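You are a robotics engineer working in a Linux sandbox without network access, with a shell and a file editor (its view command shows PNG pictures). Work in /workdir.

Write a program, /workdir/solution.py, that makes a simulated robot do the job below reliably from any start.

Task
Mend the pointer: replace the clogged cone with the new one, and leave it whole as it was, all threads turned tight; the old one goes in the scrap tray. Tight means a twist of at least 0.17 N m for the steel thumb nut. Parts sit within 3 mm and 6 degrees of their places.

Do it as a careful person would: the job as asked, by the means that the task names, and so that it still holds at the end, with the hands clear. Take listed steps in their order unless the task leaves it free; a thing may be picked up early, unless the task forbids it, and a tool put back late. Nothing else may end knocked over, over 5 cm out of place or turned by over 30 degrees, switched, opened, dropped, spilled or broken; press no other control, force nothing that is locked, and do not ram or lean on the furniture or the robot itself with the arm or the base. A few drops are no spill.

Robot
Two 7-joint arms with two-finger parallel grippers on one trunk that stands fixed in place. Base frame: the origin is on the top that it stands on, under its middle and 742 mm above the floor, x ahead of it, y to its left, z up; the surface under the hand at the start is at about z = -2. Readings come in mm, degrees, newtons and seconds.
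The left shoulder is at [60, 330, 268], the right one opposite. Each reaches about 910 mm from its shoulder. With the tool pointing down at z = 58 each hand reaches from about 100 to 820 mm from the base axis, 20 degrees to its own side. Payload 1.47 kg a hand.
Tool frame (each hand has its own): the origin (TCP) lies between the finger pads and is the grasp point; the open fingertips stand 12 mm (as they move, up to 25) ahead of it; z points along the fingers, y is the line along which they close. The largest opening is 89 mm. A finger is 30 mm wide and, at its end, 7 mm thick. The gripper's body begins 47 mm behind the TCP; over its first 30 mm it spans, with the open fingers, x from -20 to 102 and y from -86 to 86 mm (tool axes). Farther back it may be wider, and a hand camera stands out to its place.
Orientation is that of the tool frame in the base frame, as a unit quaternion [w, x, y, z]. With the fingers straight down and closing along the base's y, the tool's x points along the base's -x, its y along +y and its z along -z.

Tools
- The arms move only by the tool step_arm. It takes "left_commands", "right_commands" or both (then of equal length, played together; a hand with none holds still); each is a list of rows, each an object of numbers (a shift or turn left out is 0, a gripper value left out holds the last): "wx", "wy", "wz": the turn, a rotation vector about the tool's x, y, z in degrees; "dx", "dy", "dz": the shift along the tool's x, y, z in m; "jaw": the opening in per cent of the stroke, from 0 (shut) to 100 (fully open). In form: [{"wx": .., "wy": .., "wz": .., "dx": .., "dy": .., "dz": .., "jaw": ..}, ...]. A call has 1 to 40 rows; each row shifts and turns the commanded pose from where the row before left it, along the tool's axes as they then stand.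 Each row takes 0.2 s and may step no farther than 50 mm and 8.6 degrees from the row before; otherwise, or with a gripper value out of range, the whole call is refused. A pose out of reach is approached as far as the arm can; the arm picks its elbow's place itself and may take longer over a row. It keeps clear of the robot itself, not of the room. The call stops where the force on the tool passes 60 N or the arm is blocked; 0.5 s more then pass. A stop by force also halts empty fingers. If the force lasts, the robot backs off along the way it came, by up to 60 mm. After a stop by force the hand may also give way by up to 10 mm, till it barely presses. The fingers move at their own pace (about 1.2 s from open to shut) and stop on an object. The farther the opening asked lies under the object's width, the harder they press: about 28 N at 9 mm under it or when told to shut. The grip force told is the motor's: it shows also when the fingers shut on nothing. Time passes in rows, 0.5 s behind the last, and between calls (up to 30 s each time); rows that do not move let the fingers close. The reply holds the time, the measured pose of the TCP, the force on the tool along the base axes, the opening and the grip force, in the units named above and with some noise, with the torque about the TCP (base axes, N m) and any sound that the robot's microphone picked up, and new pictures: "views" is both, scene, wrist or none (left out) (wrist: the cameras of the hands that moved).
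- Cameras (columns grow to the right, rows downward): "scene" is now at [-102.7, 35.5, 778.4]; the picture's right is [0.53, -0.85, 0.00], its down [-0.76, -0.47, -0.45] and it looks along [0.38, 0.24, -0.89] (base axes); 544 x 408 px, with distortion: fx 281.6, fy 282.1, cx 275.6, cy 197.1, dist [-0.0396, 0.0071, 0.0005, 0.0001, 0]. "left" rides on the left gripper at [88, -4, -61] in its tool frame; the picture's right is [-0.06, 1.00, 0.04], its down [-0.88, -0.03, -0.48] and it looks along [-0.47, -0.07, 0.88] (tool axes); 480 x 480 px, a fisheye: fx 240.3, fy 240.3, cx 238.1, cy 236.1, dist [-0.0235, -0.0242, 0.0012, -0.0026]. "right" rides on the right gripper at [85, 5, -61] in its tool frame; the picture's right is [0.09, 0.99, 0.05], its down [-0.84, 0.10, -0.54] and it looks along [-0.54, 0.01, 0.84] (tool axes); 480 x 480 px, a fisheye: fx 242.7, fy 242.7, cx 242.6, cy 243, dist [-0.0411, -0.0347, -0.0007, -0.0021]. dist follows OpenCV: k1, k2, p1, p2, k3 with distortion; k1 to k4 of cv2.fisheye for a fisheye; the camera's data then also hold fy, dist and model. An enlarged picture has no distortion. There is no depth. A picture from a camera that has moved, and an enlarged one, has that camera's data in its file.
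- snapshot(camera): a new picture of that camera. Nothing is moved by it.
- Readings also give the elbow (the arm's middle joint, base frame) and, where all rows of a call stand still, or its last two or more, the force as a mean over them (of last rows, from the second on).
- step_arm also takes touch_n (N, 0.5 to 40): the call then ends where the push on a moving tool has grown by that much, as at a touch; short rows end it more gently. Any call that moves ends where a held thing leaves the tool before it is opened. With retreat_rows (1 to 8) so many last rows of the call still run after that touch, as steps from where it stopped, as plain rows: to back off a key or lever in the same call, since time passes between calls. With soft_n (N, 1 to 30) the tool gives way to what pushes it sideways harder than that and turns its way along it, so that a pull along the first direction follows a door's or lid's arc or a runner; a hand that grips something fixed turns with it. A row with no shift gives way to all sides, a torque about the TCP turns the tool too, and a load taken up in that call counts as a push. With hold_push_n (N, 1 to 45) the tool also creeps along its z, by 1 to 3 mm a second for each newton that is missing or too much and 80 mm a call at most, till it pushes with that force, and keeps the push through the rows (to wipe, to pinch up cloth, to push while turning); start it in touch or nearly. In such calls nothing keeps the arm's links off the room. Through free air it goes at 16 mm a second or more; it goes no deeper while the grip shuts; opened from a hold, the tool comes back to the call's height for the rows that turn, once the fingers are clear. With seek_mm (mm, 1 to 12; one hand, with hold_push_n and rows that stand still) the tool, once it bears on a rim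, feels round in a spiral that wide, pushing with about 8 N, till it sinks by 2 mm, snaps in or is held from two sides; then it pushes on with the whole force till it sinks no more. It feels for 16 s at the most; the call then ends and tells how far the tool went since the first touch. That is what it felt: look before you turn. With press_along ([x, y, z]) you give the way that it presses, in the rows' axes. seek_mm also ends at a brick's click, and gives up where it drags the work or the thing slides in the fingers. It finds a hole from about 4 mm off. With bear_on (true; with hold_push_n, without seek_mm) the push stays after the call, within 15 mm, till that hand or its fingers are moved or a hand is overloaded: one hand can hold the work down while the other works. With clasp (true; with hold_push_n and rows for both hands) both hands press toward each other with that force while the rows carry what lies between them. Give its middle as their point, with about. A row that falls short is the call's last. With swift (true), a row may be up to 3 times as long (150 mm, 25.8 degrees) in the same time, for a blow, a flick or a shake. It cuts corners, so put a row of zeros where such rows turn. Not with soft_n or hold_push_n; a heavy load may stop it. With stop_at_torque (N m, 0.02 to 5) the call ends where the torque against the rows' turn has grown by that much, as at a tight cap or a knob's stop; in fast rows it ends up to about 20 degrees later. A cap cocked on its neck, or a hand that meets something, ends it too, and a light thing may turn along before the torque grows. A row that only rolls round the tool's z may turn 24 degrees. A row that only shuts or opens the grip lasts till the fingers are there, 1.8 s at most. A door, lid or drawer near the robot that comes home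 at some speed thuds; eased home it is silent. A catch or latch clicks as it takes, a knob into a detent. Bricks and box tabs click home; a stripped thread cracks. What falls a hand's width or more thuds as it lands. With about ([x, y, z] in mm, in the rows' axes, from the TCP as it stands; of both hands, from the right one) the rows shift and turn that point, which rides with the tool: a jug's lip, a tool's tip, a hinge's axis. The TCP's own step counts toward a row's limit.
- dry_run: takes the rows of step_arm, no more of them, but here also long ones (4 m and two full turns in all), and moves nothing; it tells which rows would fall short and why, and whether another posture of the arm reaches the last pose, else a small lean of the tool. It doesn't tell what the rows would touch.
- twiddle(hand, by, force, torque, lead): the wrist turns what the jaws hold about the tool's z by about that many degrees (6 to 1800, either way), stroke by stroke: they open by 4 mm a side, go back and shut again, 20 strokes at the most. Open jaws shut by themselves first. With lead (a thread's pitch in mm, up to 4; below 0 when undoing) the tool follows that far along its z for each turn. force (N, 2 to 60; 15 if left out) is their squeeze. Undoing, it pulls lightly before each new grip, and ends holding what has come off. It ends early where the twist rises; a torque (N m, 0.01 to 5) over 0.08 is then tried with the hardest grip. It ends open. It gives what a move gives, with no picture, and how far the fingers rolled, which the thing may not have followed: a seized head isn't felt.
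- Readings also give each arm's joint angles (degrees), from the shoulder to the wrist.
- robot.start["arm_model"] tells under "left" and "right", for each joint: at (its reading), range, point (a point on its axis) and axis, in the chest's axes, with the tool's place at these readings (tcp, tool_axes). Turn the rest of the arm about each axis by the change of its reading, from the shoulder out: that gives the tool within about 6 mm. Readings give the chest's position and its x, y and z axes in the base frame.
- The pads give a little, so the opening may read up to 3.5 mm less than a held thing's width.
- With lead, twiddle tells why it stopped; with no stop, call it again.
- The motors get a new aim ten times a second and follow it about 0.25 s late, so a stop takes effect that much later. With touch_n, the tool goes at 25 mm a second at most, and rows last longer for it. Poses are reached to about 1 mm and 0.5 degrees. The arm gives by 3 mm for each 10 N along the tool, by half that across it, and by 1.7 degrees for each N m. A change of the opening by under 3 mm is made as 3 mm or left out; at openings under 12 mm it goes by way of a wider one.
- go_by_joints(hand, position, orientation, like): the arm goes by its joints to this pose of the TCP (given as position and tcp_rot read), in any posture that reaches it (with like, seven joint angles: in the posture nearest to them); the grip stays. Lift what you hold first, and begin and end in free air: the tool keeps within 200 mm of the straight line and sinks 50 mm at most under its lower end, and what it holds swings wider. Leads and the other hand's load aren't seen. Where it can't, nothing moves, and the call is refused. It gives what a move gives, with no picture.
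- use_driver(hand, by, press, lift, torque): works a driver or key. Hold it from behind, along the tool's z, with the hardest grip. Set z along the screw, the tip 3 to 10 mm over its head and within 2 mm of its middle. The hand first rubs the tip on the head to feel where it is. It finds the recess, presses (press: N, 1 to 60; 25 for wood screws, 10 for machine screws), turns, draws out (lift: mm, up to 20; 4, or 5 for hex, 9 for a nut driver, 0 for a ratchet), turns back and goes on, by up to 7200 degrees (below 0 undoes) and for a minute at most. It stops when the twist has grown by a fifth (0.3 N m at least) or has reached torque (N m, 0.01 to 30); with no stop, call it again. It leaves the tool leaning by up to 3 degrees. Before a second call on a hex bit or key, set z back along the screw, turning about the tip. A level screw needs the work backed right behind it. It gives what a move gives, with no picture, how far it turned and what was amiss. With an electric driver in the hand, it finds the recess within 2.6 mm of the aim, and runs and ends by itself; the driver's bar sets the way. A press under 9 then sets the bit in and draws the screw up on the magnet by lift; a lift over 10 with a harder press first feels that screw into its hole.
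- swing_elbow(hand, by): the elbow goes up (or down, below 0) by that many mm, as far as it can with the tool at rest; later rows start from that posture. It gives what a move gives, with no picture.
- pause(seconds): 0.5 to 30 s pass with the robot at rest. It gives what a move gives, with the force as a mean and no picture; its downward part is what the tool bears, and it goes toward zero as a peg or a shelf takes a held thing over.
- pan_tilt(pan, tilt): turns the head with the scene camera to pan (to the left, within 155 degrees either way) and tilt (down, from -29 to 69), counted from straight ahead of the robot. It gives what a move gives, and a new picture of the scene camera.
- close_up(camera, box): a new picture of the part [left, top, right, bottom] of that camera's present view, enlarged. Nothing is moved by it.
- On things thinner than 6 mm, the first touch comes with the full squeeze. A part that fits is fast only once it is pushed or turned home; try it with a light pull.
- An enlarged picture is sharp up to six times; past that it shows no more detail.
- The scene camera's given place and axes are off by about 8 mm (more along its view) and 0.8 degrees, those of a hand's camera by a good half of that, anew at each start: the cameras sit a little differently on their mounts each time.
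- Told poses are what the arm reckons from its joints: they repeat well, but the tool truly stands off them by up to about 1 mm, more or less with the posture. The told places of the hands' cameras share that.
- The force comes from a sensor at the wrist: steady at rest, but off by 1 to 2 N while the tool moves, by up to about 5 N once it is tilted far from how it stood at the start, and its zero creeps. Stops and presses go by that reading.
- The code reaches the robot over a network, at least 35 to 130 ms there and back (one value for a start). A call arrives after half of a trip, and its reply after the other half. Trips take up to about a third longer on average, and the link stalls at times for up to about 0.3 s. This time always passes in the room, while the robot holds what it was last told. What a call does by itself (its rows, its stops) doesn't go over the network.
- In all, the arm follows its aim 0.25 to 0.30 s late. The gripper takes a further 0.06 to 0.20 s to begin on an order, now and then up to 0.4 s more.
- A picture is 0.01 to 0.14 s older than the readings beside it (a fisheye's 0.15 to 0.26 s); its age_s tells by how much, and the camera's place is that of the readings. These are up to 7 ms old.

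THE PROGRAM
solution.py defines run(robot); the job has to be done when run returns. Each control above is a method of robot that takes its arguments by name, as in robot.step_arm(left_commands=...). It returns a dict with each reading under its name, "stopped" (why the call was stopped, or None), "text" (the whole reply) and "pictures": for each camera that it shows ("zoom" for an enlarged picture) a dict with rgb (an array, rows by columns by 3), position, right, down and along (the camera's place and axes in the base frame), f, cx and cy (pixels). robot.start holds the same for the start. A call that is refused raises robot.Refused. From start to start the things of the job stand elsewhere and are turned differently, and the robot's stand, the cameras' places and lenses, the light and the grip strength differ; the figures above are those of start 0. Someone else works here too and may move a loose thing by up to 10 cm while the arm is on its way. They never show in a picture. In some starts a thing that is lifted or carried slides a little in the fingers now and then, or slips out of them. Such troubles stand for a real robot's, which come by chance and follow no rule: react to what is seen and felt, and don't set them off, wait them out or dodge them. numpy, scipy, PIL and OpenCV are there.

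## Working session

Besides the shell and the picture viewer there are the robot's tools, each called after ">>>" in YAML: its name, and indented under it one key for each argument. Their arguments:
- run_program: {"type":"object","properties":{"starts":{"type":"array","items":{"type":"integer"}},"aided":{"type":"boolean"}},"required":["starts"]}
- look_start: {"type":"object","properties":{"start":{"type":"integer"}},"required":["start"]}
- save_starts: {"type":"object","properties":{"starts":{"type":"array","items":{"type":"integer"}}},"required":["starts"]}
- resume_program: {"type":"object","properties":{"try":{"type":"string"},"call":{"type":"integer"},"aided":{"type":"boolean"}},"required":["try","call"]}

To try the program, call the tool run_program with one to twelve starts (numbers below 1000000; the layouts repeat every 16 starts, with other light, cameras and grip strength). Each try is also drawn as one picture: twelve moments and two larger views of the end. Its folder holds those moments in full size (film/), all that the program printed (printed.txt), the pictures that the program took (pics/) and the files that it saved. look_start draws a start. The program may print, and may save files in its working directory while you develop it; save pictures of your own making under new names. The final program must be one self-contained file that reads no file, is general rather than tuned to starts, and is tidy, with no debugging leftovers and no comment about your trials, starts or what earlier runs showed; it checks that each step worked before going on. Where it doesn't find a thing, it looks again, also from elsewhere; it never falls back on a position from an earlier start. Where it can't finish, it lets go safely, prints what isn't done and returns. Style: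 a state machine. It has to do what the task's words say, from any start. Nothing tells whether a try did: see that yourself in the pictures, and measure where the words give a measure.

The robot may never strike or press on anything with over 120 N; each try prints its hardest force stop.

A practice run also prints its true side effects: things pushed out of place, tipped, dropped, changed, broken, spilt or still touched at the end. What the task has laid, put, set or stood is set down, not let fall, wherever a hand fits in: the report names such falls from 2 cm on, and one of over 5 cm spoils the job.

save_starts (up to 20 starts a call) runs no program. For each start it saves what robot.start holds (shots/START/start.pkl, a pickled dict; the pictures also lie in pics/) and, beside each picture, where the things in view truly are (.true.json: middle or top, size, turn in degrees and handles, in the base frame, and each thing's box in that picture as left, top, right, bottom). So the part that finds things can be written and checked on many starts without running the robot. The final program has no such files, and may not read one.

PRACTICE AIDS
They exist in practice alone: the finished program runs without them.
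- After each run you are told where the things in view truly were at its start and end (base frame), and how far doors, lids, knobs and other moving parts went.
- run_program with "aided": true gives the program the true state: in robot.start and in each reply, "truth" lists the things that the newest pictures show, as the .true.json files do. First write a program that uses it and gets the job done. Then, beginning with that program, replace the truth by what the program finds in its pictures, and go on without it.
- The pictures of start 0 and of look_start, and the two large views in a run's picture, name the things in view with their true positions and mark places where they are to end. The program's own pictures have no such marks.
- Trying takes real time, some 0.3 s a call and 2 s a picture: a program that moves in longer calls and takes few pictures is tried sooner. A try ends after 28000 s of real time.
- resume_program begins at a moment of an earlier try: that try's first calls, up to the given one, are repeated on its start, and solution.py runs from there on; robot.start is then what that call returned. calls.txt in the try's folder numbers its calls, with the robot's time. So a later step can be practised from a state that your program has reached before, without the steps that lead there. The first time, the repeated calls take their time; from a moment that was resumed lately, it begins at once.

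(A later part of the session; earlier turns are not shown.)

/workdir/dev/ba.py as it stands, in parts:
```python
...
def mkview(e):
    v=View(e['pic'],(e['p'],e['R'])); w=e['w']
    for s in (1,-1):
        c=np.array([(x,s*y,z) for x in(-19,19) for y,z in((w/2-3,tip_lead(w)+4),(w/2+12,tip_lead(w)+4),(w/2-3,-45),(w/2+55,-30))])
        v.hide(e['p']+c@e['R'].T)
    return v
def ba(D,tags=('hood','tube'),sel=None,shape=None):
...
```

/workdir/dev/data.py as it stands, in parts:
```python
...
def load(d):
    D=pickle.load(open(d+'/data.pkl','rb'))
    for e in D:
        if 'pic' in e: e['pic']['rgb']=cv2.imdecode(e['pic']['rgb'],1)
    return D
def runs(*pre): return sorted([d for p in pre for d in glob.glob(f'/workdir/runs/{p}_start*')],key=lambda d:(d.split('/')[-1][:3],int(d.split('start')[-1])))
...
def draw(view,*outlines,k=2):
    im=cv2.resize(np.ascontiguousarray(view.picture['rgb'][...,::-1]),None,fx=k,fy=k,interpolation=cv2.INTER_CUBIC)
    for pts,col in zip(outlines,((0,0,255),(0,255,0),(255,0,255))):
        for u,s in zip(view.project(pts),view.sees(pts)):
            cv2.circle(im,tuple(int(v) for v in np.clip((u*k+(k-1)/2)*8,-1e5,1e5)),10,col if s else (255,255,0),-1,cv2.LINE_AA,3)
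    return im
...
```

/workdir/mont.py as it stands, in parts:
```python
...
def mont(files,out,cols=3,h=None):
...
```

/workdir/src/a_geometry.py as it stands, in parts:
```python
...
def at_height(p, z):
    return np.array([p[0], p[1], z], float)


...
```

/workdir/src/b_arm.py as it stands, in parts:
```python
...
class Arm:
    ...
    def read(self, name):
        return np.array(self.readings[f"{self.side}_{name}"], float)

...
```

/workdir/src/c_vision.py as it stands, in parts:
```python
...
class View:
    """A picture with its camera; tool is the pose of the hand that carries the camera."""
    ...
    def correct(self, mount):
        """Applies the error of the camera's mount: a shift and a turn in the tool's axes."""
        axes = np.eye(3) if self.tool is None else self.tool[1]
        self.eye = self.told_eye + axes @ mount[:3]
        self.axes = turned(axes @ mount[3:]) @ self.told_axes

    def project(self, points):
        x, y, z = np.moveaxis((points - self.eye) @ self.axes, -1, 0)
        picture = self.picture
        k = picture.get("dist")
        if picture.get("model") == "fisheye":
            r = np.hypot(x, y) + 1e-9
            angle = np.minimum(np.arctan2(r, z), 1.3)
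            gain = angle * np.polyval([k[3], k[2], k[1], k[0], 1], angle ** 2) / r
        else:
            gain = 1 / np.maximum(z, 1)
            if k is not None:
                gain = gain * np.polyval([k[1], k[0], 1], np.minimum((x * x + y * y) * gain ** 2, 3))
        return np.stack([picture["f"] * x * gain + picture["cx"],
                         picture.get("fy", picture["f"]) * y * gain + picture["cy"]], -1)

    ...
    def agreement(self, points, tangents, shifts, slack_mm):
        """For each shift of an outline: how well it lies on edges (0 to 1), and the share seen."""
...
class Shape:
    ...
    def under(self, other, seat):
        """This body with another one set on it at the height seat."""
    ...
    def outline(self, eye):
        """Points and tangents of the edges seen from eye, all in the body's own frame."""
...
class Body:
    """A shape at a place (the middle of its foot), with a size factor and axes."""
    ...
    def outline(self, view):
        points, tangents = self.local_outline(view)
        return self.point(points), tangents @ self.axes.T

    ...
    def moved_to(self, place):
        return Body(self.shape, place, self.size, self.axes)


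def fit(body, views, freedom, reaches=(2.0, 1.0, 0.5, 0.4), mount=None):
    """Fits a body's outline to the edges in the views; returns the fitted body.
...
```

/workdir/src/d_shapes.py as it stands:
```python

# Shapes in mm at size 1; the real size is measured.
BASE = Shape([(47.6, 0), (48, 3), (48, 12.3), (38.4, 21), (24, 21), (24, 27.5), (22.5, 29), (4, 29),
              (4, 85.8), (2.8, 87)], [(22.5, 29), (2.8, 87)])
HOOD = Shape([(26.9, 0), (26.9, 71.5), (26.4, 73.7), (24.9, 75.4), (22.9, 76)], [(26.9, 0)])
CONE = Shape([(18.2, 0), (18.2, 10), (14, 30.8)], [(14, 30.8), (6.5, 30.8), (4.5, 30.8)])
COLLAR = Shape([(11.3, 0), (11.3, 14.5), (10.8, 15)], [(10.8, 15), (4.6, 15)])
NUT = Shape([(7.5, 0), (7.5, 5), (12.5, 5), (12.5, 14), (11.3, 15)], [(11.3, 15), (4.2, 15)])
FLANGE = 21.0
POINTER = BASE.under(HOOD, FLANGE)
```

View /tmp/m.png

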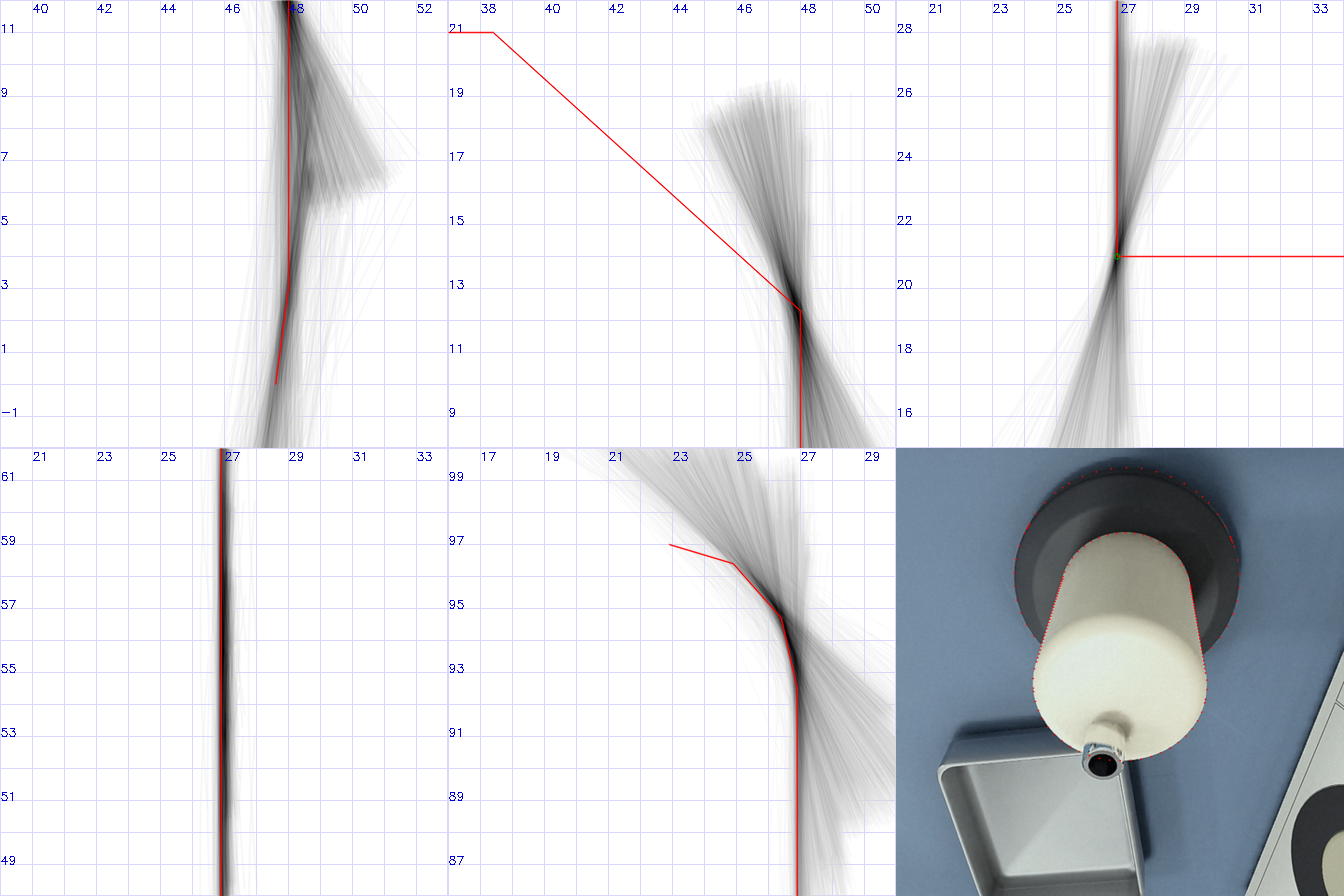

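```bash
cd /workdir && sed -i 's/(47.6, 0), (48, 3), (48, 12.3)/(47.5, 0), (47.9, 2.5), (47.9, 12)/; s/HOOD = .*/HOOD = Shape([(27, 0), (27, 71.5), (26.5, 73.7), (25, 75.4), (23, 76)], [(27, 0)])/' src/d_shapes.py && cat > dev/ba2.py <<'E'
exec(open('/workdir/dev/ba.py').read().split("if __name__")[0])
A=[]
for d in runs('017','018'):
    D=load(d); body,m,V,b=ba(D)
    W=[mkview(e) for e in D if e['tag']=='hood_wide']
    for v in W: v.correct(m)
    o=[]
    for v in V[0::2]+V[1::2]+W:
        f=fit(body,[v],np.diag([3,3,0,0,0,0,0])[:2],(1,.5,.4)); o.append(np.r_[(v.tool[1].T@(f.place-body.place))[:2],f.support])
    o=np.array(o).reshape(3,-1,3)
    if o.shape[1]==7: A.append(o)
    if d[-2:] in('15','55','t0'): print(d[-7:]); print(o[0].T); print(o[1].T)
A=np.array(A); print(len(A))
for i,n in enumerate(('hood','tube','wide')): print(n,'mean',A[:,i].mean(0).T,'sd',A[:,i].std(0).T[:2],sep='\n')
print('hood-tube sd',(A[:,0]-A[:,1]).std((0,1)),'hood-wide',(A[:,0]-A[:,2]).std((0,1)))
E
python3 dev/ba2.py
```

```text
_start0
[[ 0.07  0.08 -0.05 -0.09  0.13 -0.01  0.04]
 [ 0.09 -0.04 -0.15 -0.05 -0.16  0.11 -0.11]
 [ 0.95  0.97  0.97  0.95  0.98  0.95  0.95]]
[[-0.07 -0.02 -0.16 -0.24  0.04 -0.1  -0.14]
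 [ 0.14  0.05 -0.05  0.09 -0.01  0.31 -0.02]
 [ 0.96  0.81  0.85  0.83  0.97  0.8   0.97]]
start15
[[ 0.06 -0.3   0.03  0.21  0.2   0.04 -0.13]
 [ 0.1  -0.02 -0.05 -0.11 -0.07  0.08 -0.07]
 [ 0.98  0.89  0.96  0.97  0.98  0.92  0.97]]
[[-0.02 -0.72 -0.34  0.04 -0.02 -0.11 -0.21]
 [ 0.36  0.18 -0.18  0.04 -0.04  0.11  0.02]
 [ 0.98  0.95  0.93  0.91  0.98  0.9   0.99]]
start55
[[ 0.02  0.08  0.    0.02  0.15  0.23  0.01]
 [-0.06  0.13 -0.05 -0.37 -0.17 -0.05 -0.06]
 [ 0.98  0.95  0.99  0.97  0.94  0.96  0.95]]
[[-0.07 -0.03 -0.19 -0.14 -0.04  0.09 -0.08]
 [ 0.08 -0.02  0.08 -0.26  0.01  0.04  0.08]
 [ 0.87  0.92  0.93  0.94  1.    0.9   0.97]]
24
hood
mean
[[ 0.05  0.06  0.05  0.07  0.13  0.06  0.03]
 [-0.   -0.07 -0.02 -0.11 -0.07 -0.03 -0.03]
 [ 0.96  0.94  0.95  0.93  0.97  0.94  0.96]]
sd
[[0.14 0.13 0.12 0.15 0.13 0.11 0.09]
 [0.07 0.16 0.08 0.12 0.11 0.09 0.09]]
tube
mean
[[-0.08 -0.1  -0.1  -0.11 -0.04 -0.09 -0.03]
 [ 0.06  0.    0.05 -0.03  0.03  0.04  0.06]
 [ 0.94  0.87  0.89  0.83  0.93  0.83  0.93]]
sd
[[0.08 0.17 0.13 0.11 0.06 0.13 0.11]
 [0.09 0.12 0.08 0.1  0.05 0.1  0.08]]
wide
mean
[[ 0.77  0.48  0.78  0.57  0.39  0.55  0.59]
 [-0.62 -0.44 -0.66 -0.43 -0.29 -0.42 -0.67]
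 [ 0.97  0.96  0.97  0.95  0.95  0.96  0.97]]
sd
[[0.22 0.19 0.21 0.31 0.24 0.15 0.17]
 [0.11 0.22 0.15 0.18 0.14 0.12 0.21]]
hood-tube sd [0.11 0.08 0.09] hood-wide [0.22 0.22 0.03]
```

```bash
cd /workdir && python3 - <<'E'
s=open('src/c_vision.py').read()
s=s.replace('''y * gain + picture["cy"]], -1)''','''y * gain + picture["cy"]], -1) - 0.5''')
open('src/c_vision.py','w').write(s)
E
python3 dev/ba2.py | tail -9 | head -5
cat > dev/sh1.py <<'E'
exec(open('/workdir/dev/ba.py').read().split("if __name__")[0])
import json
D=load('/workdir/runs/017_start0'); body,m,V,b=ba(D); print(m,body.size)
M=V[0].tool[1].T@V[0].told_axes; off=V[0].tool[1].T@(V[0].told_eye-V[0].tool[0])
def old(f):
    p=json.load(open(f[:-4]+'.json')); p['rgb']=cv2.imread(f)[...,::-1].copy(); v=View(p); R=v.told_axes@M.T; v.tool=(v.told_eye-R@off,R); v.correct(m); return v
def search(body,v,rad,step):
    g=np.arange(-rad,rad+.1,step); S=np.stack(np.meshgrid(g,g,[0]),-1).reshape(-1,3); a,s=v.agreement(*body.outline(v),S,step); i=a.argmax(); return body.moved_to(body.place+S[i]),a[i]/max(s[i],.1)
ims=[]
S1=BASE.under(CONE,29); S2=S1.under(COLLAR,29+CONE.height); S3=S2.under(NUT,29+CONE.height+COLLAR.height)
for f,sh,p in (('009/114',COLLAR,None),('009/134',CONE,None),('010/145',CONE,(395,312,-2)),('009/137',BASE,(286,284,-2)),('009/098',S2,(286,284,-2)),('008/049',S3,(286,282,-2)),('009/093',NUT,None),('009/118',S1,(286,284,-2))):
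    v=old(f'/workdir/runs/{f[:3]}_start0/pics/{f[4:]}_zoom.png')
    bd=Body(sh,p if p else at_height(v.tool[0],-2),body.size); bd,a=search(bd,v,8,.7); bd=fit(bd,[v],np.diag([3,3,0,0,0,0,0])[:2]); print(f,a,bd.place,bd.support,v.tool[0])
    ims.append(draw(v,bd.outline(v)[0]))
mont(ims,'/tmp/m.png',4,500)
E
python3 dev/sh1.py
```

```text
wide
mean
[[ 0.38  0.21  0.42  0.31  0.15  0.3   0.26]
 [-0.24 -0.2  -0.32 -0.18 -0.09 -0.17 -0.33]
 [ 0.97  0.96  0.97  0.95  0.95  0.97  0.97]]
[-3.13 -0.34 -1.1  -0.45 -0.31 -0.35] 0.9921525900314929
009/114 0.9263268556777994 [360.28 471.19  -2.  ] 0.9166666666666666 [359.78 470.05 100.36]
009/134 0.8579885041398606 [290.02 540.14  -2.  ] 0.5612244897959183 [289.57 539.35 134.5 ]
010/145 0.9184129804460682 [394.12 312.19  -2.  ] 0.5918367346938775 [394.86 310.73 120.18]
009/137 0.7970291335395171 [285.36 284.41  -2.  ] 0.4956896551724138 [284.56 283.22 134.82]
009/098 0.6918519279773923 [285.56 285.83  -2.  ] 0.49019607843137253 [285.49 283.31 134.19]
008/049 0.8547868761236165 [284.41 281.29  -2.  ] 0.7112068965517241 [285.06 278.69 149.5 ]
009/093 0.8988173567182279 [359.67 400.98  -2.  ] 0.8552631578947368 [359.27 399.38  99.76]
009/118 0.7339931530129393 [285.43 284.37  -2.  ] 0.6351791530944625 [285.05 283.75 133.49]
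```

View /tmp/m.png

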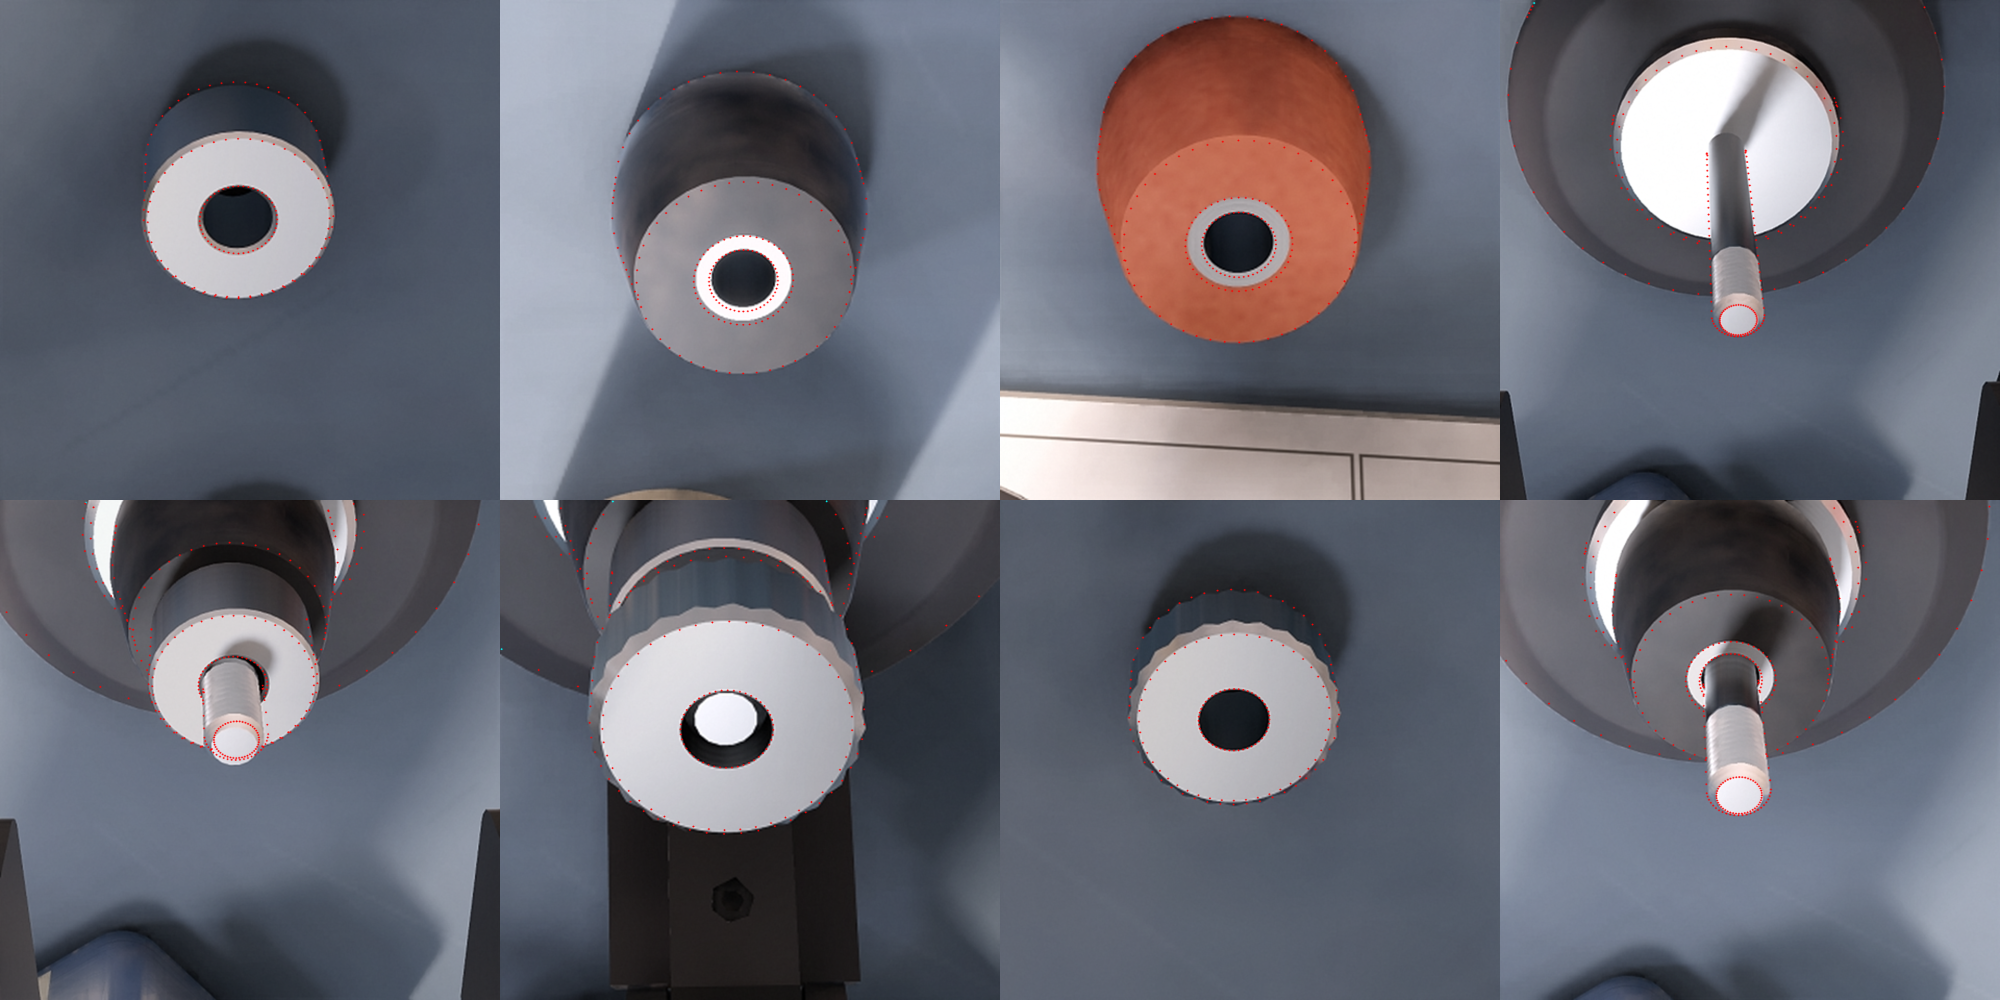

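```bash
cd /workdir && ls && ls runs | tail -30 && cat src/a_geometry.py src/b_arm.py
```

```text
dev
mont.py
pics
runs
shots
solution.py
src
start0
014_start1
014_start5
015_start3
016_start0
016_start5
016_start8
017_start0
017_start1
017_start10
017_start11
017_start2
017_start3
017_start4
017_start5
017_start6
017_start7
017_start8
017_start9
018_start12
018_start13
018_start14
018_start15
018_start16
018_start21
018_start27
018_start30
018_start40
018_start55
018_start66
018_start83
import cv2
import numpy as np
from scipy import ndimage
from scipy.optimize import least_squares
from scipy.spatial.transform import Rotation

UP = np.array([0.0, 0.0, 1.0])


class Trouble(Exception):
    """A step did not work; the message tells what was seen or felt."""


# ---------------------------------------------------------------- geometry

def wrap(angle):
    return (angle + 180) % 360 - 180


def heading(angle):
    """Level unit vector(s) at an azimuth in degrees."""
    a = np.radians(angle)
    return np.stack([np.cos(a), np.sin(a), 0 * a], -1)


def azimuth(v):
    return float(np.degrees(np.arctan2(v[1], v[0])))


def apart(p, q):
    """Level distance of two points."""
    return float(np.hypot(p[0] - q[0], p[1] - q[1]))


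def at_height(p, z):
    return np.array([p[0], p[1], z], float)


def turned(degrees):
    return Rotation.from_rotvec(degrees, degrees=True).as_matrix()


def downward(yaw):
    """Tool axes with the fingers down and the camera looking toward the azimuth yaw."""
    return np.stack([-heading(yaw), heading(yaw + 90), -UP], 1)


def leaning(toward, dip):
    """Tool axes with the fingers dipping toward an azimuth and the camera to their left."""
    z = heading(toward) * np.cos(np.radians(dip)) - UP * np.sin(np.radians(dip))
    x = heading(toward + 90)
    return np.stack([x, np.cross(z, x), z], 1)


def tip_lead(opening):
    """How far the fingertips stand ahead of the TCP; they swing on 55 mm links."""
    return np.sqrt(55 ** 2 - (opening / 2 - 8.9) ** 2) - 30.0


# ---------------------------------------------------------------- arms

class Arm:
    """One arm: keeps its readings and its commanded pose, and turns poses into rows."""

    STROKE = 89.0

    def __init__(self, robot, side, readings):
        self.robot, self.side, self.readings = robot, side, readings
        shoulder = robot.start["arm_model"][side]["point"][0]
        self.foot = at_height(np.add(shoulder, robot.start["chest position"]), 0)
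        self.resync()

    def read(self, name):
        return np.array(self.readings[f"{self.side}_{name}"], float)

    @property
    def position(self):
        return self.read("position")

    @property
    def axes(self):
        return Rotation.from_quat(np.roll(self.read("tcp_rot"), -1)).as_matrix()

    @property
    def width(self):
        return float(self.read("width"))

    @property
    def flipped(self):
        """Whether the wrist is turned over, which lets the tool come close to the arm's foot."""
        return abs(self.read("joint angles")[4]) > 90

    def polar(self, p):
        return apart(p, self.foot), azimuth(p - self.foot)

    def roll(self, p=None, yaw=None):
        """Yaw counted from the outward direction, in (-360, 0), a span the wrist can sweep."""
        if p is None:
            p, yaw = self.aim, azimuth(-self.aim_axes[:, 0])
        return (yaw - self.polar(p)[1]) % 360 - 360

    def resync(self):
        self.aim, self.aim_axes = self.position, self.axes

    def call(self, tool, **arguments):
        try:
            reply = getattr(self.robot, tool)(**arguments)
        except self.robot.Refused as refusal:
            raise Trouble(f"{tool} was refused: {refusal}") from None
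        self.readings.update(reply)
        return reply

    def rows_to(self, p, axes=None, step=30.0, opening=None):
        """Rows for a straight move; the commanded pose advances to its end."""
        axes = self.aim_axes if axes is None else axes
        turn = Rotation.from_matrix(self.aim_axes.T @ axes).as_rotvec(degrees=True)
        shift = p - self.aim
        count = int(np.ceil(max(np.linalg.norm(shift) / step, np.linalg.norm(turn) / 8.2, 1)))
        rows = []
        for i in range(count):
            local = (self.aim_axes @ turned(turn * i / count)).T @ shift / 1000
            values = np.r_[local, turn] / count
            rows.append(dict(zip(("dx", "dy", "dz", "wx", "wy", "wz"), values.tolist())))
        if opening is not None:
            rows[0].update(self.jaw_row(opening))
        self.aim, self.aim_axes = np.array(p, float), axes
        return rows

    def jaw_row(self, opening):
        return {"jaw": float(np.clip(100 * opening / self.STROKE, 0, 100))}

    def play(self, rows, **options):
        """Runs rows; returns why they were stopped, or None. Falling short is trouble."""
        for first in range(0, len(rows), 40):
            reply = self.call("step_arm", **{f"{self.side}_commands": rows[first:first + 40]},
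                              **options)
            short = "out of reach" in reply["text"]
            if short or reply["stopped"] or "hold_push_n" in options:
                self.resync()
            if reply["stopped"]:
                return reply["stopped"]
            if short:
                raise Trouble(f"the {self.side} hand cannot reach its aim")
        return None

    def play_freely(self, rows):
        stop = self.play(rows)
        if stop:
            raise Trouble(f"the {self.side} hand was stopped: {stop}")

    def move(self, p, axes=None, step=30.0, opening=None):
        self.play_freely(self.rows_to(p, axes, step, opening) + [{}])

    def arc_to(self, p, yaw, step=35.0):
        """Rows that take the downward tool round the arm's foot to a place and yaw."""
        start = np.r_[self.polar(self.aim), self.aim[2], self.roll()]
        change = np.r_[self.polar(p), p[2], self.roll(p, yaw)] - start
        length = np.linalg.norm([change[0], np.radians(change[1]) * start[0], change[2]])
        count = int(np.ceil(max(length / step, abs(change[1] + change[3]) / 8, 1)))
        rows = []
        for share in np.arange(1, count + 1) / count:
            reach, bearing, z, roll = start + share * change
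            rows += self.rows_to(self.foot + reach * heading(bearing) + z * UP,
                                 downward(bearing + roll), 48)
        return rows

    def take_posture(self, p, yaw, joints):
        turn = np.roll(Rotation.from_matrix(downward(yaw)).as_quat(), 1)
        reply = self.call("go_by_joints", hand=self.side, position=p.tolist(),
                          orientation=turn.tolist(), like=[float(j) for j in joints])
        self.aim, self.aim_axes = p, downward(yaw)
        if reply["stopped"]:
            self.resync()
            raise Trouble(f"the {self.side} arm was stopped: {reply['stopped']}")
```

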